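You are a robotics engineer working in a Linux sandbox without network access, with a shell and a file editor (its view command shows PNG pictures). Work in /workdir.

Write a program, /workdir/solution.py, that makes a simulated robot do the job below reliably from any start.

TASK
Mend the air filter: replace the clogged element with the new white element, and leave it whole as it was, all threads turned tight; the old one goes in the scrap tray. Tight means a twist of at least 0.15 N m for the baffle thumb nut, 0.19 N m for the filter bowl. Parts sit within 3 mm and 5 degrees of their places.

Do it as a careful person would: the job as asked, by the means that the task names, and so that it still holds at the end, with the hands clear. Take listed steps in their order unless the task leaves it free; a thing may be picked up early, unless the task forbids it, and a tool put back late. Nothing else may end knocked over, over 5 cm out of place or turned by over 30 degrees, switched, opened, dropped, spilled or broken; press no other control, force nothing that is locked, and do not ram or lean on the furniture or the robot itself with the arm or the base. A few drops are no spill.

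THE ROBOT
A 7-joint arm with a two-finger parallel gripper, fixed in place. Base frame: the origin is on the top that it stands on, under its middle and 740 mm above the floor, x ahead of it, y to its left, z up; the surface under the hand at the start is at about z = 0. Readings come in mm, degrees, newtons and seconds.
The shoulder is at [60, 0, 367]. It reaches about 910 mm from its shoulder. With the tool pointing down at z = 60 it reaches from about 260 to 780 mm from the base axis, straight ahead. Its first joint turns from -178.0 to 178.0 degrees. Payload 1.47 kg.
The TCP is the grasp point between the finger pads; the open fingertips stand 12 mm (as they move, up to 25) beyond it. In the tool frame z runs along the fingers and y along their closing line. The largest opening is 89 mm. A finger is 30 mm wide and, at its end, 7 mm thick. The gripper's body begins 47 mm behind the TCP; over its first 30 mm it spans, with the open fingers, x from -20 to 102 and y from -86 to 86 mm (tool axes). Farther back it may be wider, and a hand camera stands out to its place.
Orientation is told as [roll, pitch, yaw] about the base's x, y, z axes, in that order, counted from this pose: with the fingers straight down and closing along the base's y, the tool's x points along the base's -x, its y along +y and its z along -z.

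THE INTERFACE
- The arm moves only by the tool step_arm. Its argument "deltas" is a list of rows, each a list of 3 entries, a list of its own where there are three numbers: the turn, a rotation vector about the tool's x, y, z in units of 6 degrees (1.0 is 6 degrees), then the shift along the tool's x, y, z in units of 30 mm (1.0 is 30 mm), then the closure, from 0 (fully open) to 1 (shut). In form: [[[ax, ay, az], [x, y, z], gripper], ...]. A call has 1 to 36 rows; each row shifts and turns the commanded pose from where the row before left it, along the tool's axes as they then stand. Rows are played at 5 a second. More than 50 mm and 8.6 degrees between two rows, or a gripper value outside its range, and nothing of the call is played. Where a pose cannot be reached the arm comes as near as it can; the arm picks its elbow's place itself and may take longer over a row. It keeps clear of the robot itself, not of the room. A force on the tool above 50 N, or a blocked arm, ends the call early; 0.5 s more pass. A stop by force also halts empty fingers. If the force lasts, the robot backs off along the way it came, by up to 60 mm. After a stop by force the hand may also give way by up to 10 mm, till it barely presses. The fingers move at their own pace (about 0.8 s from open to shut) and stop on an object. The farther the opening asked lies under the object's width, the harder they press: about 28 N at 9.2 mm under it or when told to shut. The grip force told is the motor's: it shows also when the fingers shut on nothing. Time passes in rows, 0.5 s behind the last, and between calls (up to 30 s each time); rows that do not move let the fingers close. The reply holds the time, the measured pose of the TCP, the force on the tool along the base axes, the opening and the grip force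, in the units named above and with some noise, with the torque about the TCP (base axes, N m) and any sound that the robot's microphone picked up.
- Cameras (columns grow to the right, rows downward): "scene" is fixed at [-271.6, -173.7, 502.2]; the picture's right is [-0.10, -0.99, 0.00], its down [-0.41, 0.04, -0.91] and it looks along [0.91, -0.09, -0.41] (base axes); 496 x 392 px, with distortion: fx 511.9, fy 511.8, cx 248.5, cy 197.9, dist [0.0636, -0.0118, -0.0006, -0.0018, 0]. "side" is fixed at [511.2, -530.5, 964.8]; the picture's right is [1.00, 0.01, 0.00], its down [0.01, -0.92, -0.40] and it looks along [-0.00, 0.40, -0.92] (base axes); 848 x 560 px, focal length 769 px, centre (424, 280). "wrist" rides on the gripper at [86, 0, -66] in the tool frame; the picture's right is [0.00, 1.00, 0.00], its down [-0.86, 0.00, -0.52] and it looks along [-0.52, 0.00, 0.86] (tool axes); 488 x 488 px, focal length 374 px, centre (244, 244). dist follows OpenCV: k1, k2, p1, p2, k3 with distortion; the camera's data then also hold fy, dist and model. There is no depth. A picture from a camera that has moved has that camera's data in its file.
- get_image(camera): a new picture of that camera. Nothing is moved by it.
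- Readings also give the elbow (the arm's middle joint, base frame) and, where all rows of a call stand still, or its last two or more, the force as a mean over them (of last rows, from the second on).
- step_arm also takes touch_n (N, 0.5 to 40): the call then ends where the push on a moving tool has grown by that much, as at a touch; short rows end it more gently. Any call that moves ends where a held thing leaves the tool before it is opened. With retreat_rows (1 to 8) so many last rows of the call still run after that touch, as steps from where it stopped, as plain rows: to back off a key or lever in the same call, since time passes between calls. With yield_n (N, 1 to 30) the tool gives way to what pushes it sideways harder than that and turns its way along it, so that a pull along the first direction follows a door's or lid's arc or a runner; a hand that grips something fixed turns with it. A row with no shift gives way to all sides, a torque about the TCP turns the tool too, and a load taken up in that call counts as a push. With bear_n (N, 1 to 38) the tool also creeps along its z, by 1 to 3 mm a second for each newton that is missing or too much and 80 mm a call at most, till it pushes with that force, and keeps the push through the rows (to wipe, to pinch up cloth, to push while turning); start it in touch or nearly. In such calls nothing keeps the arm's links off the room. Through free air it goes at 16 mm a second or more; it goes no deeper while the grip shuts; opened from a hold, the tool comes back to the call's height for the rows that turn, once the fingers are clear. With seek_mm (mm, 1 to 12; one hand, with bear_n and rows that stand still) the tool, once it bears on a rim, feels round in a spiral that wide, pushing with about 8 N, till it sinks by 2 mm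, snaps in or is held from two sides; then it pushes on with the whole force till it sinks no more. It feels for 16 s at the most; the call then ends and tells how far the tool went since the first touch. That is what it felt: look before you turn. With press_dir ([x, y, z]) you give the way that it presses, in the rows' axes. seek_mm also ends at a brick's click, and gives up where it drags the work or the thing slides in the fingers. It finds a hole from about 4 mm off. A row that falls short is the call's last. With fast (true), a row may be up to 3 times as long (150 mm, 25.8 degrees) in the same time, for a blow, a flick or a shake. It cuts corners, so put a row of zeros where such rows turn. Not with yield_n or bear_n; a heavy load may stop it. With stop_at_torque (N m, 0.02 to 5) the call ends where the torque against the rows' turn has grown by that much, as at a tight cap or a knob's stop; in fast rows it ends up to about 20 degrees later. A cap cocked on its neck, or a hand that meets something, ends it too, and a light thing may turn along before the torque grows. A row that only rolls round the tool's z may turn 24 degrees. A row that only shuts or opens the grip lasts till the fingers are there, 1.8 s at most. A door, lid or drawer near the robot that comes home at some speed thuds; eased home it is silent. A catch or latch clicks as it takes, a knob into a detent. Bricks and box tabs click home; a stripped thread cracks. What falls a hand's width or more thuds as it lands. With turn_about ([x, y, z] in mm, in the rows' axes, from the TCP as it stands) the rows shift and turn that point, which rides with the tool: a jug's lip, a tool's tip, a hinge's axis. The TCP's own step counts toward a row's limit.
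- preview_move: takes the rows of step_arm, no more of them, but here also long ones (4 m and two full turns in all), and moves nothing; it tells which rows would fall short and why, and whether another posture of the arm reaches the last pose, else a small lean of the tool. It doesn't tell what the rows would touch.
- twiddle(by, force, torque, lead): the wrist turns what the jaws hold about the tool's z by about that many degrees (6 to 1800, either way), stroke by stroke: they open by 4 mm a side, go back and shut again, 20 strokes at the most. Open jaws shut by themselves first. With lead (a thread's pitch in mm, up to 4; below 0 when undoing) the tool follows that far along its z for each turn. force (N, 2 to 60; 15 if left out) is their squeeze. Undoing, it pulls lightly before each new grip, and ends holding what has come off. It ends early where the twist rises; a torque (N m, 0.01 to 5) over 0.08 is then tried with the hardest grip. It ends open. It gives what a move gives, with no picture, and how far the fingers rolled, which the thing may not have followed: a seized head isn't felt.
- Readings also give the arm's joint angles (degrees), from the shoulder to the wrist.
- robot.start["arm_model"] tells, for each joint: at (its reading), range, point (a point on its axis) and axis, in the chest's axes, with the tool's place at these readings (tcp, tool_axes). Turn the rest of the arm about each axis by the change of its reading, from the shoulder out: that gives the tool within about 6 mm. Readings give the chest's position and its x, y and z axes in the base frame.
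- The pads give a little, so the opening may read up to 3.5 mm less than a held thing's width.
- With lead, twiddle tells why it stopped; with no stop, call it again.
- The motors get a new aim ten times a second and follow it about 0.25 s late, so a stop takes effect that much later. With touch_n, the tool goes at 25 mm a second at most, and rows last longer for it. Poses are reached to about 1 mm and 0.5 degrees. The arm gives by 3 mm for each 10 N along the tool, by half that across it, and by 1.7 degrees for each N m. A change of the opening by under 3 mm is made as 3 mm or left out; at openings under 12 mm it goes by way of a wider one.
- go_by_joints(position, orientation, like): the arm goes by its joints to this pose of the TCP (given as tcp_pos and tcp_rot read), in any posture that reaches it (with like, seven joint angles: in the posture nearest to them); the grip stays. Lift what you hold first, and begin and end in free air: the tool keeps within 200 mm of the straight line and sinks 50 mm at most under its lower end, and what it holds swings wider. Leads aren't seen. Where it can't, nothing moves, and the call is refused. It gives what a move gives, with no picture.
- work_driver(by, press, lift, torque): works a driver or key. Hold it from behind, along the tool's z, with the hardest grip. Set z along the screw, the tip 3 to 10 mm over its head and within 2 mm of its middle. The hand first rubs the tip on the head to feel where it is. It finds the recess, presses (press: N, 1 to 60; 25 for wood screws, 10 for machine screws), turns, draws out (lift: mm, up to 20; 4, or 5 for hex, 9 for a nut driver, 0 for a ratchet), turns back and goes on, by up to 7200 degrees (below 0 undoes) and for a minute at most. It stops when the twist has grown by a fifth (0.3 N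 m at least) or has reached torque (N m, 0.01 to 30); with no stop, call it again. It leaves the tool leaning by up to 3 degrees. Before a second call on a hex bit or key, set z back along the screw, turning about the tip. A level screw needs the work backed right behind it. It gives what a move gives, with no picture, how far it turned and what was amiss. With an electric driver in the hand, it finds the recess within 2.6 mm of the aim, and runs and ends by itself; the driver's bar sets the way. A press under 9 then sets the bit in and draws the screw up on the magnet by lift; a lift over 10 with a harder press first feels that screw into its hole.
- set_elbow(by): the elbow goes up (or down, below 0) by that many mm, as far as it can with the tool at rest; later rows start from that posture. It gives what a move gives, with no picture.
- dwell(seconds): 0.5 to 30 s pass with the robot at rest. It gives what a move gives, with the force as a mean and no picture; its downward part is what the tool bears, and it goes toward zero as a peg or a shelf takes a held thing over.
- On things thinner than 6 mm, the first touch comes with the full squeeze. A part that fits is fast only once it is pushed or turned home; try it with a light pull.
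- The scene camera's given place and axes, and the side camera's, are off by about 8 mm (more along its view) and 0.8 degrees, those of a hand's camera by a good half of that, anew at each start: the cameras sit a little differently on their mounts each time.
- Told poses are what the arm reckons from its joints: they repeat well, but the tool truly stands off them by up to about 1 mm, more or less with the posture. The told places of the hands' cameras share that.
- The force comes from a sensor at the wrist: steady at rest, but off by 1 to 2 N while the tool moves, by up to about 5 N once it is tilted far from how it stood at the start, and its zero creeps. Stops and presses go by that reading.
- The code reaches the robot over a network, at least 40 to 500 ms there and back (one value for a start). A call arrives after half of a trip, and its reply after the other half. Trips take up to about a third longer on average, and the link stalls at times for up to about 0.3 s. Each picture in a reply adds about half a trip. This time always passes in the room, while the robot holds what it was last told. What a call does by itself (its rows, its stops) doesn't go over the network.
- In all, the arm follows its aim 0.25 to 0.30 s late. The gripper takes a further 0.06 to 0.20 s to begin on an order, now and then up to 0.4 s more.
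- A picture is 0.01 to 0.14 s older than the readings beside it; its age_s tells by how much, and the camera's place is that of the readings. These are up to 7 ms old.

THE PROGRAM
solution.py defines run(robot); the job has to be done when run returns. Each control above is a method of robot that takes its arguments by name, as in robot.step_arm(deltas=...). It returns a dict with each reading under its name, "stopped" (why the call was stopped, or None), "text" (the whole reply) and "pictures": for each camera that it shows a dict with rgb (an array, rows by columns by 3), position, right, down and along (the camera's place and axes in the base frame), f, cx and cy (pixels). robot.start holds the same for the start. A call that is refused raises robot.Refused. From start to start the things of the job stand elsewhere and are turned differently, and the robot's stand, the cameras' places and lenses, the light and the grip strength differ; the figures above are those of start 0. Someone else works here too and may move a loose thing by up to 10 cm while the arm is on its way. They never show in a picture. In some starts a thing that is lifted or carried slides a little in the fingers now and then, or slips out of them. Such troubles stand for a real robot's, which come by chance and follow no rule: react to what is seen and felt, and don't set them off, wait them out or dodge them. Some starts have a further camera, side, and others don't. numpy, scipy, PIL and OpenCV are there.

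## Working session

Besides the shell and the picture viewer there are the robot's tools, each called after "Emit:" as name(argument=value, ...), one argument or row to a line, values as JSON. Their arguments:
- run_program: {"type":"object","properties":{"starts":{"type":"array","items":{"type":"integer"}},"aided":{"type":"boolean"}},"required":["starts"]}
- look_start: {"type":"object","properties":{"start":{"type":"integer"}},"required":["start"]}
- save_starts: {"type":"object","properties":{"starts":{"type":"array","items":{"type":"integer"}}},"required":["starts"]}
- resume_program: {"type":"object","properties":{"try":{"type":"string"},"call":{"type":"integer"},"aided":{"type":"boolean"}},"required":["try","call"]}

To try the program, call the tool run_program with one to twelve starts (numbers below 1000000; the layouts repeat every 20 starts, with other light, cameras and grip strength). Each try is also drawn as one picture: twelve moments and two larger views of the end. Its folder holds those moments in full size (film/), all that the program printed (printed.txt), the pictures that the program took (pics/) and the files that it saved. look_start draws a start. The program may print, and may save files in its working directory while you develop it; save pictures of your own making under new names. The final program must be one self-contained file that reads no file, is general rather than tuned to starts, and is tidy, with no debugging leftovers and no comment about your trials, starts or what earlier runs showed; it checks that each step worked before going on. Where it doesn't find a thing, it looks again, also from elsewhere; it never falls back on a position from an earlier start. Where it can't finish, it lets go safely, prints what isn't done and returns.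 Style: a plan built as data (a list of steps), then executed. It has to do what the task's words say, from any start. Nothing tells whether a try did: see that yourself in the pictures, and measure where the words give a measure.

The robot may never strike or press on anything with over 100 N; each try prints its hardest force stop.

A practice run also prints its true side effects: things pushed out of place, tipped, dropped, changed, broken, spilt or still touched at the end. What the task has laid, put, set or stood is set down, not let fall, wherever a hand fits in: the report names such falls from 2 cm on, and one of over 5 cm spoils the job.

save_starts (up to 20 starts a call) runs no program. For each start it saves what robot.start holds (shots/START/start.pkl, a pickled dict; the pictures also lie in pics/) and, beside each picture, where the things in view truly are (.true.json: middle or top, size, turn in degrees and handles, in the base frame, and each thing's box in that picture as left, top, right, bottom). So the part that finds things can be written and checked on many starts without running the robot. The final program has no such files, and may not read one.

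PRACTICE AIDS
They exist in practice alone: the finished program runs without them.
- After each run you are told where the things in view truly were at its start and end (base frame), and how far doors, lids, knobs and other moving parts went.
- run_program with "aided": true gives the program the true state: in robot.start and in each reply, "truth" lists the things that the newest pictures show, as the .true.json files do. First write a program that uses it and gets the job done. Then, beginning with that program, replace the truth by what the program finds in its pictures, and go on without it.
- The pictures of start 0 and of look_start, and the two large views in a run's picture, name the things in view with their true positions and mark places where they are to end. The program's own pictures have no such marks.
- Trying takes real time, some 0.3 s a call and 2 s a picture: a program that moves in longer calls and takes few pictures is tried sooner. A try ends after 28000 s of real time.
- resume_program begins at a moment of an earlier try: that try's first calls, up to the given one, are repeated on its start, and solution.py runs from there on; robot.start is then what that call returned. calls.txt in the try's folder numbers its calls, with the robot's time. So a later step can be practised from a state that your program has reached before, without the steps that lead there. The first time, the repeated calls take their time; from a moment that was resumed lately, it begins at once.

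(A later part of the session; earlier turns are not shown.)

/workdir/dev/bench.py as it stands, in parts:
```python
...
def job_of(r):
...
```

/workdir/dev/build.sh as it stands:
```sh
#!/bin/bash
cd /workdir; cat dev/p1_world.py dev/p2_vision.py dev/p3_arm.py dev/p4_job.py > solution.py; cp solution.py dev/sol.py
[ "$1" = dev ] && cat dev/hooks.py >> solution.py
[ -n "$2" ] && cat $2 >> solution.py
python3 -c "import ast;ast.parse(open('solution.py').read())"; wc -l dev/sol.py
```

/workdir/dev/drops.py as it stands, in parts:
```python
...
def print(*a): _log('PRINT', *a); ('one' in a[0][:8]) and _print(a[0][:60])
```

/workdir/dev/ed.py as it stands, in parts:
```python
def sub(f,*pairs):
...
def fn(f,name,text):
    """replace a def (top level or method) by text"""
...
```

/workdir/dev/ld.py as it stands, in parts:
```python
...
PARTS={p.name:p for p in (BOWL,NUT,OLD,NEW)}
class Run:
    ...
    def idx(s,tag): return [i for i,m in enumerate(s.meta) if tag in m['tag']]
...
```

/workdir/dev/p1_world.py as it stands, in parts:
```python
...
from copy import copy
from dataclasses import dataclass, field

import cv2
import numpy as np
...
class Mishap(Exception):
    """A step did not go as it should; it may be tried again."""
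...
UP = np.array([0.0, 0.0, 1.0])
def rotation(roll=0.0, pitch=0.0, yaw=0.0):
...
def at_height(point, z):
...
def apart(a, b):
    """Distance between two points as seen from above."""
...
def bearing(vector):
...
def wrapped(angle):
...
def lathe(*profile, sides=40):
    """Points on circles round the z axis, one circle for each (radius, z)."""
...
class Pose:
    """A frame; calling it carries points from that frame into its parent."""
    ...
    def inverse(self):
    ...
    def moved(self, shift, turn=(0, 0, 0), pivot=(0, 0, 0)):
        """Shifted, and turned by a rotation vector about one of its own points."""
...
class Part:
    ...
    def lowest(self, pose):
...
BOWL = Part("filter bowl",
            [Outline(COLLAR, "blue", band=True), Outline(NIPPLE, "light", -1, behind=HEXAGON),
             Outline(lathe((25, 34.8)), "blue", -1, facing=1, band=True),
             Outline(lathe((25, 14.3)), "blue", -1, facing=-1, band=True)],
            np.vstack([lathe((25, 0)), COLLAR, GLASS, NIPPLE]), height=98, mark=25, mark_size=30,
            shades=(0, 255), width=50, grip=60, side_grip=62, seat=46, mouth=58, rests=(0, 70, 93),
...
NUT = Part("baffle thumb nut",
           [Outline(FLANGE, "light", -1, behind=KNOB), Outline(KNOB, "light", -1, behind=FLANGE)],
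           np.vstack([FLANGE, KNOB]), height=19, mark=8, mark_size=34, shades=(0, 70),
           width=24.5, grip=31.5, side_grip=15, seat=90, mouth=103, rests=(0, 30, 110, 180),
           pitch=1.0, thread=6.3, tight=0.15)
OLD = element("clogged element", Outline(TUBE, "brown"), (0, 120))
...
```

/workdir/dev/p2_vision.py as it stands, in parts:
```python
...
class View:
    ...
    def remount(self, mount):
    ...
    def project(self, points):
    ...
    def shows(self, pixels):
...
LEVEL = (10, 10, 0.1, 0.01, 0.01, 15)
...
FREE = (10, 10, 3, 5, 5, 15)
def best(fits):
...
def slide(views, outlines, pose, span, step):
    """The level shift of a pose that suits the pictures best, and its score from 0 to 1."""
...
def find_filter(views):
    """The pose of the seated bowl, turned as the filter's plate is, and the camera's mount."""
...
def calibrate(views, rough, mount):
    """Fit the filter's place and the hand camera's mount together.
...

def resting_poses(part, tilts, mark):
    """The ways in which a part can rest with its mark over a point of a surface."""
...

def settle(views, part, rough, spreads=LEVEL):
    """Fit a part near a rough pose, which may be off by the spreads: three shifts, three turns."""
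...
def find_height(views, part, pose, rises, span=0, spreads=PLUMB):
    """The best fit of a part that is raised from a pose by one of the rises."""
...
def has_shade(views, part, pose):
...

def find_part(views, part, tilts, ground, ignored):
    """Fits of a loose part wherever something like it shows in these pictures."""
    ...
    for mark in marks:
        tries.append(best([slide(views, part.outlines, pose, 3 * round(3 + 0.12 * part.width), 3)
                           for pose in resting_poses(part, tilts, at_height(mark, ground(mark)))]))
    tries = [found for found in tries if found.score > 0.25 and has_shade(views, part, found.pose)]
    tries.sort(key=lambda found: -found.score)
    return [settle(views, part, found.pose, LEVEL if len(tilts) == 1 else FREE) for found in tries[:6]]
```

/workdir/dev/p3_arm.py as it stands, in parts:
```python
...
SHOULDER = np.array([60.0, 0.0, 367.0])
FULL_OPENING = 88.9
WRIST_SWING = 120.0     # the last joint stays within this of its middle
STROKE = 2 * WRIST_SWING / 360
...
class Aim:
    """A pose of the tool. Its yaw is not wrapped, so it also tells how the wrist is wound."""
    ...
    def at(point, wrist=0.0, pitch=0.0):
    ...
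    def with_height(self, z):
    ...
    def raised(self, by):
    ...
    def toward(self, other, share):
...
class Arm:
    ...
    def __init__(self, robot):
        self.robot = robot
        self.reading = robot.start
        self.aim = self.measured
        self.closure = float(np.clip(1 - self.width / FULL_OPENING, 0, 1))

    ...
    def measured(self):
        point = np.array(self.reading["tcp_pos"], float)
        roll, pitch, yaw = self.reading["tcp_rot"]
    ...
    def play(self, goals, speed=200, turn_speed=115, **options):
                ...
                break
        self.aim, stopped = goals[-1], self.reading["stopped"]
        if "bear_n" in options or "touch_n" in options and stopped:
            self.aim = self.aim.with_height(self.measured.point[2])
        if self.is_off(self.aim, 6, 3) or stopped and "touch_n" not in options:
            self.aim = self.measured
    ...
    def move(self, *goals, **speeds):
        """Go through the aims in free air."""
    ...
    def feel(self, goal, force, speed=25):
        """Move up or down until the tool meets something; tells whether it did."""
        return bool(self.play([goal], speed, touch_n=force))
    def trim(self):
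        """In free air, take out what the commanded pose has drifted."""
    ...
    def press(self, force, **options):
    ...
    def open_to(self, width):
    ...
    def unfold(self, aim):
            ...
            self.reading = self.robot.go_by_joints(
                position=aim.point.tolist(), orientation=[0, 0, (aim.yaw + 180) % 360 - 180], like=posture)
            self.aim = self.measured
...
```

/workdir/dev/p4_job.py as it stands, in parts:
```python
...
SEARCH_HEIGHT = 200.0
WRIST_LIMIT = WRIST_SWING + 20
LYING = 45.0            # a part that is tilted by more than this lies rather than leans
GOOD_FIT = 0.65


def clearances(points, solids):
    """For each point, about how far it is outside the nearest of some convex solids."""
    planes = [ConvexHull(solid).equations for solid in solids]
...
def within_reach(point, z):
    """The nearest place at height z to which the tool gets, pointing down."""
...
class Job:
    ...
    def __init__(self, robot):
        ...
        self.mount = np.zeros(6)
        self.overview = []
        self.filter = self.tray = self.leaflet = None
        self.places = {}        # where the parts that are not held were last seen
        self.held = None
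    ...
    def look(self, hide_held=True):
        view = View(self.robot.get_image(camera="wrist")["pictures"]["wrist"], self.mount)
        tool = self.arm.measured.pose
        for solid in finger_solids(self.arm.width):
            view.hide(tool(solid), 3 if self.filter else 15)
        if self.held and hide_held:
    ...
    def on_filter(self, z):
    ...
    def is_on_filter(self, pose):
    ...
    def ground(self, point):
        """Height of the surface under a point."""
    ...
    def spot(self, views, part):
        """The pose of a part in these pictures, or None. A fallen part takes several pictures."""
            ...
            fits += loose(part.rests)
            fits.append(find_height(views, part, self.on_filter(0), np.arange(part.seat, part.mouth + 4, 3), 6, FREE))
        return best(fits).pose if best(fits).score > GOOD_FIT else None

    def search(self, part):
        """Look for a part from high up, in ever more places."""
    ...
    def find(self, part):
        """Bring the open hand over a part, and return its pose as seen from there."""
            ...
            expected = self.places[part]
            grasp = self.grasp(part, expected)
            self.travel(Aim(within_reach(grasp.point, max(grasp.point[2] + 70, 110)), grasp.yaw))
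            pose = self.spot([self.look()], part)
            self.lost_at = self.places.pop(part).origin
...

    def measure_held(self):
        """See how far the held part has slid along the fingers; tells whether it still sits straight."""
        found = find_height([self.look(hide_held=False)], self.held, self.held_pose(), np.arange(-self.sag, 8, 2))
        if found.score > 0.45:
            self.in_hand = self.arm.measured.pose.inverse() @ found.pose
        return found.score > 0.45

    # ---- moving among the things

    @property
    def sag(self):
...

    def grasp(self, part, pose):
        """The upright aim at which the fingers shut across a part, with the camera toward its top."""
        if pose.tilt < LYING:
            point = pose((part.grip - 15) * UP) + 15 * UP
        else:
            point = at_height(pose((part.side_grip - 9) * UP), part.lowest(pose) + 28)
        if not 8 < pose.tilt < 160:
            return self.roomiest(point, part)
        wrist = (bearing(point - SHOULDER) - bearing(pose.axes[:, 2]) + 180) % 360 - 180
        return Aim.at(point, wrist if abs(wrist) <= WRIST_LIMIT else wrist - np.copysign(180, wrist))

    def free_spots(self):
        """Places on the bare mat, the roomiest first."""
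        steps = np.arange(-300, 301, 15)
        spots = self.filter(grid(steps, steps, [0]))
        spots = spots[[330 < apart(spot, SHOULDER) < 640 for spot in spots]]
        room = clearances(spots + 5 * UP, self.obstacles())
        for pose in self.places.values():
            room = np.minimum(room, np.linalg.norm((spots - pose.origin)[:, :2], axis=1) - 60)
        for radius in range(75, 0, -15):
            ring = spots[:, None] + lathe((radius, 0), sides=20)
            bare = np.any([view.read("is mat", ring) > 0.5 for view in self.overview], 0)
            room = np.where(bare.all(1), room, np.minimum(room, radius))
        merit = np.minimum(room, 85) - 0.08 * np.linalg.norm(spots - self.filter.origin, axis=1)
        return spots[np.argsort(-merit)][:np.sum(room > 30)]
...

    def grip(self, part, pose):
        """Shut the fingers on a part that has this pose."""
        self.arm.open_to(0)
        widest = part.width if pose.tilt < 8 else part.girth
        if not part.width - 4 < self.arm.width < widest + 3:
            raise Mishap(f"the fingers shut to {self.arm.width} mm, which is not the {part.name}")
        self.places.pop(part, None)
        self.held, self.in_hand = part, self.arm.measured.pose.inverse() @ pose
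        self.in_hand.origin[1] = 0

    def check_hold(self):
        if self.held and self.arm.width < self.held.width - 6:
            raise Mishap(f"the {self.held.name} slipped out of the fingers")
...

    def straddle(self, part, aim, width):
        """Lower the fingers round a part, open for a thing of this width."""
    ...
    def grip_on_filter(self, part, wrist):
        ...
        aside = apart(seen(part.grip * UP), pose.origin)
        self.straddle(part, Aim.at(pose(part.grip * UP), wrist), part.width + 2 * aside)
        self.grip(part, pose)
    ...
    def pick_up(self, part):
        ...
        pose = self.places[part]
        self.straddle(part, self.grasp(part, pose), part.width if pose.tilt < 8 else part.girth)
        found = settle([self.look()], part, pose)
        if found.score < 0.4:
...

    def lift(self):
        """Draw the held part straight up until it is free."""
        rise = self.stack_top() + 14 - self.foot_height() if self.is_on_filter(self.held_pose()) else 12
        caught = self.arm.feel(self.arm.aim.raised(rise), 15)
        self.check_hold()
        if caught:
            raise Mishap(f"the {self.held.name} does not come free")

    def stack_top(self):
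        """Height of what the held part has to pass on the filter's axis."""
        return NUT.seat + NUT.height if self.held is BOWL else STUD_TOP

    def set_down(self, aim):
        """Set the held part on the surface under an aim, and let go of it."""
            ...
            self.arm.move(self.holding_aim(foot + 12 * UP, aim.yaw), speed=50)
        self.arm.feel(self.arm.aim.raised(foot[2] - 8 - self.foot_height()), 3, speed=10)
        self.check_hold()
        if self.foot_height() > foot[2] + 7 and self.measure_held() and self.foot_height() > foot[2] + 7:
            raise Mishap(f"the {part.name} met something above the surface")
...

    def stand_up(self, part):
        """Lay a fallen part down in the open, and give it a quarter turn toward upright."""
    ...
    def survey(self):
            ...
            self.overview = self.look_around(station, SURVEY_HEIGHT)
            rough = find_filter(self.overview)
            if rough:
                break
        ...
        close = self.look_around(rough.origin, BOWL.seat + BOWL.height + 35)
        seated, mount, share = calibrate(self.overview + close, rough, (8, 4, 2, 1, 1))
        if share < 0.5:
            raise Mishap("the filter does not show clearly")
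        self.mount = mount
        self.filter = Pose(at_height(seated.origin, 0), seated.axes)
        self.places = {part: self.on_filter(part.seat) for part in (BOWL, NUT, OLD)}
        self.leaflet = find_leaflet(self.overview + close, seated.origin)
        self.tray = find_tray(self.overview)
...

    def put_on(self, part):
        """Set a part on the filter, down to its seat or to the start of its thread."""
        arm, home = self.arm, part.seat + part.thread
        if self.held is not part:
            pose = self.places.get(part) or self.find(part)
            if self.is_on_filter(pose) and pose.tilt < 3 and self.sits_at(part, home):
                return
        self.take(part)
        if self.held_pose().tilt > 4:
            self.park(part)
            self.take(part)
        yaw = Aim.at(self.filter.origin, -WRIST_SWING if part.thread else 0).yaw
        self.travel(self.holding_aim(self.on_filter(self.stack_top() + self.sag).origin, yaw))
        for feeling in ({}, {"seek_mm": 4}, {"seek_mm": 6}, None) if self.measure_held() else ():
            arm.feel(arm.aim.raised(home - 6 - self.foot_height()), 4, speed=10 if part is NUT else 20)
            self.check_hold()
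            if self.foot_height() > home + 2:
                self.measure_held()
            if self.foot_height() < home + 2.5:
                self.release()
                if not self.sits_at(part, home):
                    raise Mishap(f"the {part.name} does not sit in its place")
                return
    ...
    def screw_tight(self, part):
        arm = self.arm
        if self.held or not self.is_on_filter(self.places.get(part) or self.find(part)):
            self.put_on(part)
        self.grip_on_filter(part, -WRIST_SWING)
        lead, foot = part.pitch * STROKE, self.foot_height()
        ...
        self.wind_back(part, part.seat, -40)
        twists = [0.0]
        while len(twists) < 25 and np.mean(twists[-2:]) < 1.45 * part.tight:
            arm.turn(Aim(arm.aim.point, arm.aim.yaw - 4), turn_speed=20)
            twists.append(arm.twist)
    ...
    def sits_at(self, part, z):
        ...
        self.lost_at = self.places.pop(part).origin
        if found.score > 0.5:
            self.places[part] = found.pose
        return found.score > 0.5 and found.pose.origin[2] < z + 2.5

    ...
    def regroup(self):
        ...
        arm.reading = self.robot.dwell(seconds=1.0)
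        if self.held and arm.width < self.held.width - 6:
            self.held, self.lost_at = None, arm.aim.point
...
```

```bash
cd /workdir/dev; cat > e.py <<'E'
from ed import *
sub('p1_world.py','lathe((25, 14.3))','lathe((26.9, 14.9))')
fn('p2_vision.py','resting_poses','''
def leanings(tilts):
    """Poses at the origin with these tilts, toward all sides."""
    return [Pose(np.zeros(3), rotation(pitch=tilt, yaw=yaw))
            for tilt in tilts for yaw in (range(0, 360, 20) if tilt % 180 else [0])]


def resting(part, pose, point):
    """A pose shifted so that the part rests on a surface, with its mark over a point of it."""
    return pose.moved(point - at_height(pose(part.mark * UP), part.lowest(pose)))
''')
sub('p2_vision.py','''        tries.append(best([slide(views, part.outlines, pose, 3 * round(3 + 0.12 * part.width), 3)
                           for pose in resting_poses(part, tilts, at_height(mark, ground(mark)))]))
''','''        poses = [resting(part, pose, at_height(mark, ground(mark))) for pose in leanings(tilts)]
        tries.append(best([slide(views, part.outlines, pose, 3 * round(3 + 0.12 * part.width), 3) for pose in poses]))
''','''    tries = [found for found in tries if found.score > 0.25 and has_shade(views, part, found.pose)]
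    tries.sort(key=lambda found: -found.score)
    return [settle(views, part, found.pose, LEVEL if len(tilts) == 1 else FREE) for found in tries[:6]]''',
'''    return settle_best(views, part, tries, LEVEL if len(tilts) == 1 else FREE)


def find_perched(views, part, centre):
    """Fits of a part that has fallen on the filter and hangs there askew."""
    tries = [slide(views, part.outlines, resting(part, pose, at_height(centre, z)), 32, 4)
             for pose in leanings((15, 35, 60, 90, 120)) for z in range(46, 100, 7)]
    return settle_best(views, part, tries, FREE)''',
'''def find_part(''','''def settle_best(views, part, tries, spreads):
    likely = (found for found in sorted(tries, key=lambda found: -found.score)
              if found.score > 0.25 and has_shade(views, part, found.pose))
    return [settle(views, part, found.pose, spreads) for found in islice(likely, 6)]


def find_part(''')
sub('p1_world.py','from dataclasses import dataclass, field\n','from dataclasses import dataclass, field\nfrom itertools import islice\n')
sub('p3_arm.py','''FULL_OPENING = 88.9
''','''HAND_CAMERA = (86, 0, -66)
WRIST_CENTRE = (0, 0, -270)
FULL_OPENING = 88.9
''','''        self.reading = robot.start
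''','''        self.reading = robot.start
        self.offset = np.zeros(3)       # from the tool's told place to where the camera's readings put it
''','''np.array(self.reading["tcp_pos"], float)''','''self.reading["tcp_pos"] + self.offset''',
'(aim.yaw + 180) % 360 - 180','wrapped(aim.yaw)',
'''        self.aim, stopped = goals[-1], self.reading["stopped"]
        if "bear_n" in options or "touch_n" in options and stopped:
            self.aim = self.aim.with_height(self.measured.point[2])
''','''        start, self.aim, stopped = self.aim, goals[-1], self.reading["stopped"]
        if "bear_n" in options:
            self.aim = self.aim.with_height(self.measured.point[2])
        elif "touch_n" in options and stopped:
            way, gone = self.aim.point - start.point, self.measured.point - start.point
            self.aim = start.toward(self.aim, gone @ way / (way @ way + 1e-9))
''','"""Move up or down until','"""Move until')
P='p4_job.py'
sub(P,'''GOOD_FIT = 0.65
''','''GOOD_FIT = 0.65
EMPTY = 9.0             # the opening under which the fingers hold nothing

Grasp = namedtuple("Grasp", "aim opening merit")
''',
'''        self.overview = []
''','''        self.overview = []
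        self.camera_gaps = []   # from where the tool's readings put the hand camera to its told place
''',
'''        tool = self.arm.measured.pose
        for solid''','''        tool = self.arm.measured.pose
        self.camera_gaps.append(view.told.origin - tool(HAND_CAMERA))
        for solid''',
'''6, FREE))
        return best(fits)''','''6, FREE))
        if best(fits).score < 0.8 and len(views) > 1:
            fits += find_perched(views, part, self.filter.origin)
        return best(fits)''',
'''            grasp = self.grasp(part, expected)
            self.travel(Aim(within_reach(grasp.point, max(grasp.point[2] + 70, 110)), grasp.yaw))
''','''            aim = self.grasp(part, expected).aim
            self.travel(Aim(within_reach(aim.point, max(aim.point[2] + 70, 110)), aim.yaw))
''')
fn(P,'grasp','''
    def grasp(self, part, pose):
        """The best way to get the fingers round a loose part; by choice across it, the camera toward its top."""
        if pose.tilt < LYING:
            points = [pose((part.grip - 15) * UP) + 15 * UP]
        else:
            stations = [part.side_grip - 9, *np.arange(10, part.height - 25, 14)]
            points = [pose(z * UP) + (28 - part.girth / 2) * UP for z in stations]
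            points = [at_height(point, max(point[2], part.lowest(pose) + 28)) for point in points]
        if not 8 < pose.tilt < 160:
            return Grasp(self.roomiest(points[0], part), (part.width if pose.tilt < 90 else part.girth) + 20, 1)
        facing = bearing(points[0] - SHOULDER) - bearing(pose.axes[:, 2])
        grasps = []
        for turn, effort in ((0, 0), (180, 0.15), (90, 0.3), (-90, 0.3)):
            aims = [Aim.at(point, wrapped(facing + turn)) for point in points]
            span = np.ptp(aims[0].pose.inverse()(pose(part.body))[:, 1])
            if turn % 180:
                aims = [Aim(at_height(pose(part.height / 2 * UP), points[0][2]), aims[0].yaw)]
            for opening, care in ((span + 20, 0), (span + 7, 0.25)):
                if opening < FULL_OPENING and abs(aims[0].wrist) <= WRIST_LIMIT:
                    merits = self.room(aims, opening, but=part) - effort - care - 0.02 * np.arange(len(aims))
                    grasps.append(Grasp(aims[merits.argmax()], opening, merits.max()))
        return max(grasps, key=lambda grasp: grasp.merit)
''')
fn(P,'grip','''
    def grip(self, part, pose):
        """Shut the fingers on a part that has this pose."""
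        self.arm.open_to(0)
        least, most = (part.width, part.width) if pose.tilt < 8 else (min(part.width, part.height), part.girth + 8)
        if not least - 4 < self.arm.width < most + 3:
            raise Mishap(f"the fingers shut to {self.arm.width} mm, which is not the {part.name}")
        self.places.pop(part, None)
        in_hand = self.arm.measured.pose.inverse() @ pose
        self.held, self.in_hand = part, in_hand.moved((0, -in_hand(part.height / 2 * UP)[1], 0))
''')
fn(P,'straddle','''
    def straddle(self, part, aim, opening):
        """Lower the open fingers round a part; gently from where they could meet something."""
        self.arm.open_to(opening)
        above = aim.with_height(self.places[part](part.body)[:, 2].max() + 35)
        while self.room([above], opening, but=part)[0] < 0.25:
            above = above.raised(10)
        self.travel(above)
        if self.arm.feel(aim, 5) and self.arm.aim.point[2] > aim.point[2] + 9:
            raise Mishap(f"the fingers met something beside the {part.name}")
        self.arm.trim()
''')
sub(P,'part.width + 2 * aside)','part.width + 20 + 2 * aside)',
'''        self.straddle(part, self.grasp(part, pose), part.width if pose.tilt < 8 else part.girth)
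''','''        grasp = self.grasp(part, pose)
        self.straddle(part, grasp.aim, grasp.opening)
''',
'''        if self.held and self.arm.width < self.held.width - 6:''','''        if self.held and self.arm.width < EMPTY:''',
'''        if self.held and arm.width < self.held.width - 6:''','''        if self.held and arm.width < EMPTY:''')
fn(P,'lift','''
    def lift(self):
        """Draw the held part up until it is free; off the filter, along its own axis."""
        pose, aim = self.held_pose(), self.arm.aim
        way = 12 * UP
        if apart(pose.origin, self.filter.origin) < 30 and pose.tilt < LYING:
            way = max(12, self.stack_top() + 14 - pose.origin[2]) * (pose.axes[:, 2] if pose.tilt > 8 else UP)
        caught = self.arm.feel(Aim(aim.point + way, aim.yaw, aim.pitch), 15)
        self.check_hold()
        if caught:
            raise Mishap(f"the {self.held.name} does not come free")
''')
fn(P,'stand_up','''
    def swinging_room(self, part):
        """An aim low over the mat at which the hand can lean far to both sides."""
        aims = [Aim.at(at_height(spot, 31), wrist) for spot in self.free_spots()[:300] for wrist in range(-120, 121, 30)]
        merits = -np.linspace(0, 0.3, len(aims)) - np.array([(aim.wrist / 200) ** 2 for aim in aims])
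        for pitch in (-30, 0, 60):
            leaning = [Aim(aim.pose((part.side_grip - part.mark, 0, 0)), aim.yaw, pitch) for aim in aims]
            stretch = np.array([apart(aim.pose(WRIST_CENTRE), SHOULDER) for aim in leaning])
            merits += 2 * self.room(leaning, part.girth + 20) - np.maximum(np.abs(stretch - 470) - 190, 0) / 15
        return self.first_free(aims[i] for i in np.argsort(-merits))

    def stand_up(self, part):
        """Lay a fallen part down in the open, and give it a quarter turn toward upright."""
        arm, aim = self.arm, self.swinging_room(part)
        top = self.in_hand.axes[:, 2]
        if top[0] < 0.3 and top[2] < 0.94:
            # It is held the wrong way round, and is laid so that it can be taken the right way.
            return self.set_down(Aim.at(aim.point, np.copysign(WRIST_SWING, aim.wrist) if top[0] < -0.3 else 0))
        self.set_down(aim)
        lying = self.places[part]
        low = Aim(at_height(lying.origin + part.side_grip * top[0] * aim.pose.axes[:, 0], 31), aim.yaw, -30)
        arm.move(low, speed=50, turn_speed=25)
        self.grip(part, lying)
        high = low.with_height(part.side_grip + 30)
        swung = Aim(high.point, aim.yaw, 60)
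        arm.move(high, swung, speed=50, turn_speed=25)
        arm.feel(swung.with_height(28), 3, speed=10)
        self.release()
        self.lost_at = self.places.pop(part).origin
        back = Aim(arm.aim.pose((0, 0, -55)), aim.yaw, 60)
        arm.move(back, back.with_height(160), Aim(at_height(low.point, SEARCH_HEIGHT), aim.yaw), speed=80)
''')
sub(P,'''            rough = find_filter(self.overview)
''','''            rough, mount = find_filter(self.overview)
''','''calibrate(self.overview + close, rough, (8, 4, 2, 1, 1))
        if share < 0.5:
            raise Mishap("the filter does not show clearly")
        self.mount = mount
''','''calibrate(self.overview + close, rough, mount)
        if share < GOOD_FIT:
            raise Mishap("the filter does not show clearly")
        self.mount = mount
        for view in self.overview + close:
            view.remount(mount)
        arm.offset += at_height(np.mean(self.camera_gaps[-6:], axis=0), 0)
''','''        self.places = {part: self.on_filter(part.seat) for part in (BOWL, NUT, OLD)}
''','''        self.places = {part: self.on_filter(part.seat) for part in (BOWL, NUT, OLD)}
''')
fn(P,'put_on','''
    def put_on(self, part):
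        """Set a part on the filter, down to its seat or to the start of its thread."""
        home = part.seat + part.thread
        if self.held is not part:
            pose = self.places.get(part) or self.find(part)
            if self.is_on_filter(pose) and pose.tilt < 3 and self.sits_at(part, home):
                return
        self.take(part)
        if self.held_pose().tilt > 4:
            self.park(part)
            self.take(part)
        yaw = Aim.at(self.filter.origin, -WRIST_SWING if part.thread else 0).yaw
        self.travel(self.holding_aim(self.on_filter(self.stack_top() + self.sag).origin, yaw))
        if not (self.measure_held() and self.sink_to(home)):
            self.lift()
            self.park(part)
            raise Mishap(f"the {part.name} did not go on as it was held")
        self.release()
        if not self.sits_at(part, home):
            raise Mishap(f"the {part.name} does not sit in its place")
''')
sub(P,'''    def swinging_room(''','''    def sink_to(self, z):
        """Lower the held part on the filter, feeling round where it catches; tells whether it got down to z."""
        self.lower_to(z)
        for feeling, slack in (({}, 1.2), ({"seek_mm": 4}, 2.5), ({"seek_mm": 6}, 3.0)):
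            self.arm.press(8, **feeling)
            if self.foot_height() > z + slack:
                self.lower_to(z)
            if feeling and self.foot_height() > z + slack:
                self.measure_held()
            if self.foot_height() < z + slack:
                return True
        return False

    def swinging_room(''','''    def set_down(''','''    def lower_to(self, z):
        """Lower the held part until it touches, which is expected with its foot at height z."""
        self.arm.feel(self.arm.aim.raised(z - 8 - self.foot_height()), 3.5, speed=20 if self.foot_height() > z + 40 else 10)
        self.check_hold()

    def set_down(''','''        self.arm.feel(self.arm.aim.raised(foot[2] - 8 - self.foot_height()), 3, speed=10)
        self.check_hold()
''','''        self.lower_to(foot[2])
''','''        if self.held or not self.is_on_filter(self.places.get(part) or self.find(part)):
            self.put_on(part)
''','''        self.put_on(part)
''','''        twists = [0.0]
        while len(twists) < 25 and np.mean(twists[-2:]) < 1.45 * part.tight:
''','''        twists = [0.0, 0.0]
        while len(twists) < 26 and (min(twists[-2:]) < 1.1 * part.tight or max(twists[-2:]) < 1.5 * part.tight):
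''','''        if found.score > 0.5:
            self.places[part] = found.pose
        return found.score > 0.5 and''','''        if found.score > 0.6:
            self.places[part] = found.pose
        return found.score > 0.6 and''')
fn(P,'measure_held','''
    def measure_held(self):
        """See how far the held part has slid along the fingers; tells whether it still sits straight."""
        expected = self.held_pose()
        found = find_height([self.look(hide_held=False)], self.held, expected, np.arange(-self.sag, 8, 2))
        slid = found.pose.origin[2] - expected.origin[2]
        if found.score > 0.42 and abs(slid) > 2:
            self.in_hand = self.arm.measured.pose.inverse() @ expected.moved(slid * UP)
        return found.score > 0.42
''')
E
python3 e.py; cd ..; dev/build.sh dev; cd dev; cat > t5.py <<'E'
from bench import *
# perched bowl (013_start30) and lying cases
def sets(r,tag='look_around'):
    ids=[i for i in r.idx(tag) if i>5]; return [ids[k:k+3] for k in range(0,len(ids)-2,3)]
for n,part,k in (('013_start30',BOWL,3),('013_start23',BOWL,4),('013_start29',BOWL,40),('013_start25',BOWL,6)):
    r=Run(n); j=job_of(r); c=0
    for s in sets(r):
        t=r.meta[s[-1]]['truth'][part.name]
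        if t['tilt']<20: continue
        vs=[r.view(i) for i in s]
        j.places={q:Pose(at_height(u['centre'],u['foot_top_z'][0])) for q in PARTS.values() for u in [vs[-1].m['truth'].get(q.name)] if u and q is not part}
        t0=time.process_time(); p=j.spot(vs,part)
        print(n,s,p and (p(49*UP).round(),round(p.tilt)),t['centre'],t['tilt'],[int(v.shows(v.project(np.array([t['centre']])))[0]) for v in vs],round(time.process_time()-t0,1))
        c+=1
        if c>=min(k,6): break
E
python3 t5.py
```

```text
1353 dev/sol.py
013_start30 [7, 8, 9] (array([ 281., -432.,  123.]), 36) [281.0, -433.0, 123.0] 36 [1, 1, 1] 13.1
013_start30 [10, 11, 12] (array([ 281., -433.,  123.]), 35) [281.0, -433.0, 123.0] 36 [1, 1, 1] 8.8
013_start30 [13, 14, 15] (array([ 281., -433.,  123.]), 35) [281.0, -433.0, 123.0] 36 [1, 0, 0] 6.1
013_start23 [7, 8, 9] (array([644., 203.,  27.]), 93) [643.0, 202.0, 27.0] 93 [1, 0, 1] 4.2
013_start23 [10, 11, 12] (array([644., 203.,  26.]), 93) [643.0, 202.0, 27.0] 93 [1, 1, 1] 2.1
013_start23 [13, 14, 15] (array([644., 203.,  26.]), 92) [643.0, 202.0, 27.0] 93 [1, 0, 1] 3.4
013_start23 [16, 17, 18] (array([644., 202.,  26.]), 93) [643.0, 202.0, 27.0] 93 [1, 1, 1] 2.5
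013_start29 [59, 60, 61] (array([ 566., -215.,   25.]), 93) [567.0, -216.0, 27.0] 93 [1, 1, 1] 4.2
013_start29 [62, 63, 64] (array([ 566., -215.,   25.]), 93) [567.0, -216.0, 27.0] 93 [1, 1, 1] 2.8
013_start29 [65, 66, 67] (array([ 566., -215.,   26.]), 93) [567.0, -216.0, 27.0] 93 [1, 0, 1] 4.7
013_start29 [68, 69, 70] (array([ 566., -215.,   26.]), 93) [567.0, -216.0, 27.0] 93 [1, 1, 1] 3.9
013_start29 [71, 72, 73] (array([ 530., -179.,   31.]), 82) [567.0, -216.0, 27.0] 93 [1, 0, 0] 2.9
013_start29 [74, 75, 76] (array([ 566., -215.,   25.]), 93) [567.0, -216.0, 27.0] 93 [1, 1, 1] 4.5
013_start25 [7, 8, 9] None [893.0, 24.0, 27.0] 93 [0, 0, 1] 5.0
013_start25 [10, 11, 12] None [893.0, 24.0, 27.0] 93 [0, 0, 0] 8.8
013_start25 [13, 14, 15] None [893.0, 24.0, 27.0] 93 [0, 0, 0] 7.3
013_start25 [16, 17, 18] None [893.0, 24.0, 27.0] 93 [1, 0, 0] 5.6
013_start25 [19, 20, 21] None [893.0, 24.0, 27.0] 93 [0, 0, 1] 4.4
013_start25 [22, 23, 24] None [893.0, 24.0, 27.0] 93 [1, 0, 1] 4.6
```

```bash
cd /workdir; dev/build.sh dev dev/drops.py; cat > dev/dr.sh <<'E'
#!/bin/bash
for r in /workdir/runs/$1; do echo "== $(basename $r)"; grep -E "DROP|PRINT|Traceback|Error" $r/log.txt | grep -v -E " call |Trouble: DROP|is tight" | sed -E 's/, /,/g; s/\.0([],)])/\1/g; s/ [0-9]+s\]/]/; s/PRINT (Trouble: )?//; s/ [a-z_]+>[a-z_>]+ from/ from/; s/(filter|baffle thumb) //; s/ element//' | cut -c1-${2:-90} | head -${3:-14}; done
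E
chmod +x dev/dr.sh
```

```text
1353 dev/sol.py
```

Emit:
run_program(
  starts=[23,24,25,26,27,28,29,30],
  aided=true,
)

```text
start 23: the program ran to its end; ended at 756 s after 465 calls; force stops 0; side effects: w scrap was pushed out of place; w element old is still touched; w scrap is still touched; picture: runs/016_start23/film.png
truly, at the start (base frame, mm): white element middle [709.0, 266.0, 18.0], turned 40.0 degrees; baffle thumb nut middle [460.0, 240.0, 99.0], turned 0.0 degrees; filter bowl middle [460.0, 240.0, 95.0], turned 0.0 degrees; clogged element middle [460.0, 240.0, 72.0], turned 0.0 degrees; scrap tray top [265.0, 280.0, 4.0], turned 180.0 degrees
truly, at the end (base frame, mm): white element middle [709.0, 266.0, 18.0], turned 40.0 degrees; baffle thumb nut middle [594.0, 329.0, 10.0], turned 107.0 degrees; filter bowl middle [594.0, 209.0, 49.0], turned -99.0 degrees; clogged element middle [459.0, 160.0, 138.0], turned -162.0 degrees; scrap tray top [529.0, 152.0, 123.0], turned 3.0 degrees; scrap tray middle [529.0, 152.0, 134.0], turned -177.0 degrees; leaflet middle [472.0, 507.0, 133.0], turned -5.0 degrees; fuse cover middle [115.0, 290.0, 16.0], turned 84.0 degrees
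Not done: put the clogged element in the scrap tray; put the

start 24: the program ran to its end; ended at 777 s after 410 calls; force stops 0; side effects: w element on the floor; picture: runs/016_start24/film.png
truly, at the start (base frame, mm): white element middle [570.0, -261.0, 18.0], turned 114.0 degrees; baffle thumb nut middle [566.0, -156.0, 99.0], turned -45.0 degrees; filter bowl middle [566.0, -156.0, 95.0], turned -45.0 degrees; clogged element middle [566.0, -156.0, 72.0], turned -45.0 degrees; scrap tray top [456.0, 11.0, 4.0], turned 135.0 degrees; fuse cover middle [357.0, 124.0, 16.0], turned 39.0 degrees; grey terminal block middle [324.0, 203.0, 17.0], turned -45.0 degrees; green terminal block middle [291.0, 171.0, 17.0], turned -45.0 degrees; red fuse middle [351.0, 231.0, 16.0], turned 45.0 degrees; orange terminal block middle [259.0, 138.0, 17.0], turned -45.0 degrees; parts holder middle [315.0, 194.0, 7.0], turned -45.0 degrees; beige fuse middle [377.0, 257.0, 16.0], turned 45.0 degrees; scrap tray middle [456.0, 11.0, 15.0], turned -45.0 degrees; leaflet middle [333.0, 503.0, 133.0], turned -45.0 degrees
truly, at the end (base frame, mm): baffle thumb nut middle [427.0, -102.0, 10.0], turned -106.0 degrees; filter bowl middle [682.0, -124.0, 49.0], turned 78.0 degrees; clogged element middle [454.0, 8.0, 22.0], turned 42.0 degrees; scrap tray top [456.0, 11.0, 4.0], turned 135.0 degrees; green terminal block middle [291.0, 171.0, 17.0], turned -45.0 degrees; orange terminal block middle [259.0, 138.0, 17.0], turned -45.0 degrees; leaflet middle [333.0, 503.0, 133.0], turned -45.0 degrees; grey terminal block middle [324.0, 203.0, 17.0], turned -45.0 degrees; parts holder middle [315.0, 194.0, 7.0], turned -45.0 degrees
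Not done: put the white element on the stud; put the thumb n

start 25: the program ran to its end; ended at 369 s after 221 calls; force stops 0; side effects: none; picture: runs/016_start25/film.png
truly, at the start (base frame, mm): white element middle [553.0, -149.0, 18.0], turned -113.0 degrees; baffle thumb nut middle [495.0, -85.0, 99.0], turned -45.0 degrees; filter bowl middle [495.0, -85.0, 95.0], turned -45.0 degrees; clogged element middle [495.0, -85.0, 72.0], turned -45.0 degrees; scrap tray top [385.0, 81.0, 4.0], turned 135.0 degrees; leaflet middle [596.0, 177.0, 133.0], turned -47.0 degrees; beige fuse middle [306.0, 327.0, 16.0], turned 45.0 degrees; fuse cover middle [286.0, 194.0, 16.0], turned 39.0 degrees; red fuse middle [281.0, 302.0, 16.0], turned 45.0 degrees; grey terminal block middle [253.0, 274.0, 17.0], turned -45.0 degrees; scrap tray middle [385.0, 81.0, 15.0], turned -45.0 degrees; parts holder middle [244.0, 265.0, 7.0], turned -45.0 degrees; green terminal block middle [220.0, 242.0, 17.0], turned -45.0 degrees; orange terminal block middle [188.0, 209.0, 17.0], turned -45.0 degrees; leaflet middle [262.0, 573.0, 133.0], turned -45.0 degrees
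truly, at the end (base frame, mm): white element middle [553.0, -149.0, 18.0], turned -113.0 degrees; baffle thumb nut middle [787.0, -264.0, 10.0], turned -85.0 degrees; filter bowl middle [601.0, -278.0, 49.0], turned 73.0 degrees; clogged element middle [495.0, -85.0, 72.0], turned -46.0 degrees; scrap tray top [385.0, 81.0, 4.0], turned 135.0 degrees
Not done: set the thumb nut aside; put the clogged element i

start 26: the program ran to its end; ended at 504 s after 275 calls; force stops 0; side effects: none; picture: runs/016_start26/film.png
truly, at the start (base frame, mm): white element middle [688.0, 242.0, 18.0], turned -172.0 degrees; baffle thumb nut middle [560.0, 240.0, 99.0], turned 0.0 degrees; filter bowl middle [560.0, 240.0, 95.0], turned 0.0 degrees; clogged element middle [560.0, 240.0, 72.0], turned 0.0 degrees; scrap tray top [365.0, 280.0, 4.0], turned 180.0 degrees
truly, at the end (base frame, mm): white element middle [688.0, 242.0, 18.0], turned -172.0 degrees; baffle thumb nut middle [475.0, 242.0, 15.0], turned 163.0 degrees; filter bowl middle [500.0, 345.0, 49.0], turned -37.0 degrees; clogged element middle [560.0, 240.0, 72.0], turned 0.0 degrees; scrap tray top [363.0, 280.0, 4.0], turned 179.0 degrees; scrap tray middle [363.0, 280.0, 15.0], turned -1.0 degrees; leaflet middle [464.0, 519.0, 133.0], turned -7.0 degrees; fuse cover middle [215.0, 290.0, 16.0], turned 84.0 degrees
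Not done: set the thumb nut aside; put the clogged element i

start 27: the program ran to its end; ended at 349 s after 217 calls; force stops 0; side effects: none; picture: runs/016_start27/film.png
truly, at the start (base frame, mm): white element middle [560.0, -148.0, 18.0], turned -81.0 degrees; baffle thumb nut middle [389.0, -120.0, 99.0], turned -45.0 degrees; filter bowl middle [389.0, -120.0, 95.0], turned -45.0 degrees; clogged element middle [389.0, -120.0, 72.0], turned -45.0 degrees; scrap tray top [279.0, 46.0, 4.0], turned 135.0 degrees; leaflet middle [572.0, 92.0, 133.0], turned -45.0 degrees; scrap tray middle [279.0, 46.0, 15.0], turned -45.0 degrees
truly, at the end (base frame, mm): white element middle [560.0, -148.0, 18.0], turned -81.0 degrees; baffle thumb nut middle [453.0, -14.0, 10.0], turned 101.0 degrees; filter bowl middle [475.0, -268.0, 49.0], turned 63.0 degrees; clogged element middle [593.0, -263.0, 15.0], turned -36.0 degrees; scrap tray top [275.0, 51.0, 4.0], turned 132.0 degrees; leaflet middle [572.0, 92.0, 133.0], turned -45.0 degrees
Not done: put the clogged element in the scrap tray; put the

start 28: the program ran to its end; ended at 892 s after 476 calls; force stops 0; side effects: none; picture: runs/016_start28/film.png
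truly, at the start (base frame, mm): white element middle [650.0, 164.0, 18.0], turned -44.0 degrees; baffle thumb nut middle [510.0, 290.0, 99.0], turned 0.0 degrees; filter bowl middle [510.0, 290.0, 95.0], turned 0.0 degrees; clogged element middle [510.0, 290.0, 72.0], turned 0.0 degrees; scrap tray top [315.0, 330.0, 4.0], turned 180.0 degrees; grey terminal block middle [85.0, 373.0, 17.0], turned 0.0 degrees; red fuse middle [85.0, 412.0, 16.0], turned 90.0 degrees; green terminal block middle [85.0, 327.0, 17.0], turned 0.0 degrees; fuse cover middle [165.0, 340.0, 16.0], turned 84.0 degrees; beige fuse middle [85.0, 448.0, 16.0], turned 90.0 degrees; orange terminal block middle [85.0, 281.0, 17.0], turned 0.0 degrees; parts holder middle [85.0, 360.0, 7.0], turned 0.0 degrees; scrap tray middle [315.0, 330.0, 15.0], turned 0.0 degrees; leaflet middle [-120.0, 591.0, 133.0], turned 0.0 degrees
truly, at the end (base frame, mm): white element middle [510.0, 290.0, 72.0], turned 85.0 degrees; baffle thumb nut middle [510.0, 290.0, 99.0], turned -145.0 degrees; filter bowl middle [510.0, 290.0, 95.0], turned -13.0 degrees; clogged element middle [311.0, 331.0, 22.0], turned -140.0 degrees; scrap tray top [311.0, 331.0, 4.0], turned -177.0 degrees; leaflet middle [604.0, 460.0, 133.0], turned -3.0 degrees; scrap tray middle [311.0, 331.0, 15.0], turned 3.0 degrees
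Done: the filter has its new element and is screwed tight.

start 29: the program ran to its end; ended at 404 s after 204 calls; force stops 0; side effects: none; picture: runs/016_start29/film.png
truly, at the start (base frame, mm): white element middle [464.0, -319.0, 18.0], turned 125.0 degrees; baffle thumb nut middle [460.0, -120.0, 99.0], turned -45.0 degrees; filter bowl middle [460.0, -120.0, 95.0], turned -45.0 degrees; clogged element middle [460.0, -120.0, 72.0], turned -45.0 degrees; scrap tray top [350.0, 46.0, 4.0], turned 135.0 degrees; leaflet middle [532.0, 113.0, 133.0], turned -43.0 degrees; scrap tray middle [350.0, 46.0, 15.0], turned -45.0 degrees
truly, at the end (base frame, mm): white element middle [464.0, -319.0, 18.0], turned 125.0 degrees; baffle thumb nut middle [540.0, -119.0, 10.0], turned 13.0 degrees; filter bowl middle [586.0, -226.0, 49.0], turned -46.0 degrees; clogged element middle [460.0, -120.0, 72.0], turned -45.0 degrees; scrap tray top [350.0, 46.0, 4.0], turned 135.0 degrees; leaflet middle [532.0, 113.0, 133.0], turned -43.0 degrees; scrap tray middle [350.0, 46.0, 15.0], turned -45.0 degrees
Not done: set the thumb nut aside; put the clogged element i

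start 30: the program ran to its end; ended at 158 s after 91 calls; force stops 0; side effects: none; picture: runs/016_start30/film.png
truly, at the start (base frame, mm): white element middle [362.0, -623.0, 18.0], turned 47.0 degrees; baffle thumb nut middle [290.0, -410.0, 99.0], turned -90.0 degrees; filter bowl middle [290.0, -410.0, 95.0], turned -90.0 degrees; clogged element middle [290.0, -410.0, 72.0], turned -90.0 degrees; scrap tray top [330.0, -215.0, 4.0], turned 90.0 degrees; leaflet middle [544.0, -352.0, 133.0], turned -82.0 degrees; scrap tray middle [330.0, -215.0, 15.0], turned -90.0 degrees; fuse cover middle [340.0, -65.0, 16.0], turned -6.0 degrees
truly, at the end (base frame, mm): white element middle [362.0, -623.0, 18.0], turned 47.0 degrees; baffle thumb nut middle [290.0, -410.0, 99.0], turned -90.0 degrees; filter bowl middle [318.0, -400.0, 124.0], turned -102.0 degrees; clogged element middle [290.0, -410.0, 72.0], turned -90.0 degrees; scrap tray top [330.0, -215.0, 4.0], turned 90.0 degrees; leaflet middle [544.0, -352.0, 133.0], turned -82.0 degrees; scrap tray middle [330.0, -215.0, 15.0], turned -90.0 degrees
Not done: set the filter bowl aside; unscrew the thumb nut;
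```

```bash
cd /workdir; dev/dr.sh '016*'
```

```text
== 016_start23
[41] DROP bowl from [59,-13,205] to ([159,-36,27],(-15,93))
[187] DROP clogged from [-131,26,191] to ([-127,25,18],(0,0))
[247] the scrap tray is nowhere to be seen.
[283] the scrap tray is nowhere to be seen.
[325] the scrap tray is nowhere to be seen.
[362] the scrap tray is nowhere to be seen.
[385] there is no free place for the clogged.
[405] there is no free place for the clogged.
[424] there is no free place for the clogged.
[445] there is no free place for the clogged.
[465] there is no free place for the clogged.
[465] Not done: put the clogged in the scrap tray; put the white element on the stud; put 
== 016_start24
[44] DROP bowl from [-55,-98,205] to ([-49,-87,49],(0,0))
[135] DROP nut from [97,44,154] to ([209,73,10],(0,0))
[177] DROP clogged from [-0,-0,154] to ([-1,0,72],(54,0))
[177] the clogged slipped out of the fingers.
[229] DROP white from [-26,23,164] to ([299,904,-725],(-740,90))
[300] the white is nowhere to be seen.
[361] the white is nowhere to be seen.
[402] the arm does not reach there.
[406] the arm does not reach there.
[410] Not done: put the white on the stud; put the thumb nut on the stud; screw the thumb 
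== 016_start25
[47] DROP bowl from [-186,54,205] to ([-182,52,49],(0,0))
[139] DROP nut from [-44,-28,153] to ([-332,-82,10],(0,180))
[193] the arm does not reach there.
[201] the arm does not reach there.
[208] the arm does not reach there.
[216] the arm does not reach there.
[221] Not done: set the thumb nut aside; put the clogged in the scrap tray; put the white 
== 016_start26
[102] DROP nut from [-94,-41,152] to ([-85,2,15],(-9,111))
[144] the nut does not show clearly.
[188] the nut does not show clearly.
[228] the nut does not show clearly.
[271] the nut does not show clearly.
[275] Not done: set the thumb nut aside; put the clogged in the scrap tray; put the white 
== 016_start27
[109] DROP nut from [32,-120,153] to ([31,-111,10],(0,0))
[159] DROP clogged from [65,-14,192] to ([111,-56,15],(0,90))
[187] the arm does not reach there.
[193] the arm does not reach there.
[198] the arm does not reach there.
[205] the arm does not reach there.
[217] Not done: put the clogged in the scrap tray; put the white element on the stud; put 
== 016_start28
[43] DROP bowl from [-211,164,180] to ([-212,166,49],(0,0))
[133] DROP nut from [-167,-71,152] to ([-150,-56,10],(0,0))
[177] DROP clogged from [-91,18,192] to ([-96,41,18],(0,180))
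[223] DROP white from [141,-126,165] to ([137,-152,15],(-6,90))
[306] DROP nut from [-181,-75,154] to ([-184,-68,10],(0,0))
[413] DROP bowl from [-122,95,205] to ([-159,126,49],(0,0))
[476] Done: the has its new and is screwed tight.
== 016_start29
[44] DROP bowl from [0,-1,178] to ([-1,-1,101],(52,0))
[44] the bowl slipped out of the fingers.
[137] DROP nut from [-56,-43,153] to ([-57,-58,10],(0,180))
[159] the fingers shut to 0.0 mm,which is not the nut.
[173] the fingers shut to 0.0 mm,which is not the nut.
[185] the fingers shut to 0.0 mm,which is not the nut.
[198] the fingers shut to 0.0 mm,which is not the nut.
[204] Not done: set the thumb nut aside; put the clogged in the scrap tray; put the white 
== 016_start30
[43] DROP bowl from [-29,8,205] to ([9,-28,124],(62,41))
[59] the bowl is no longer between the fingers.
[68] the bowl is no longer between the fingers.
[77] the bowl is no longer between the fingers.
[86] the bowl is no longer between the fingers.
[91] Not done: set the bowl aside; unscrew the thumb nut; set the thumb nut aside; put the
```

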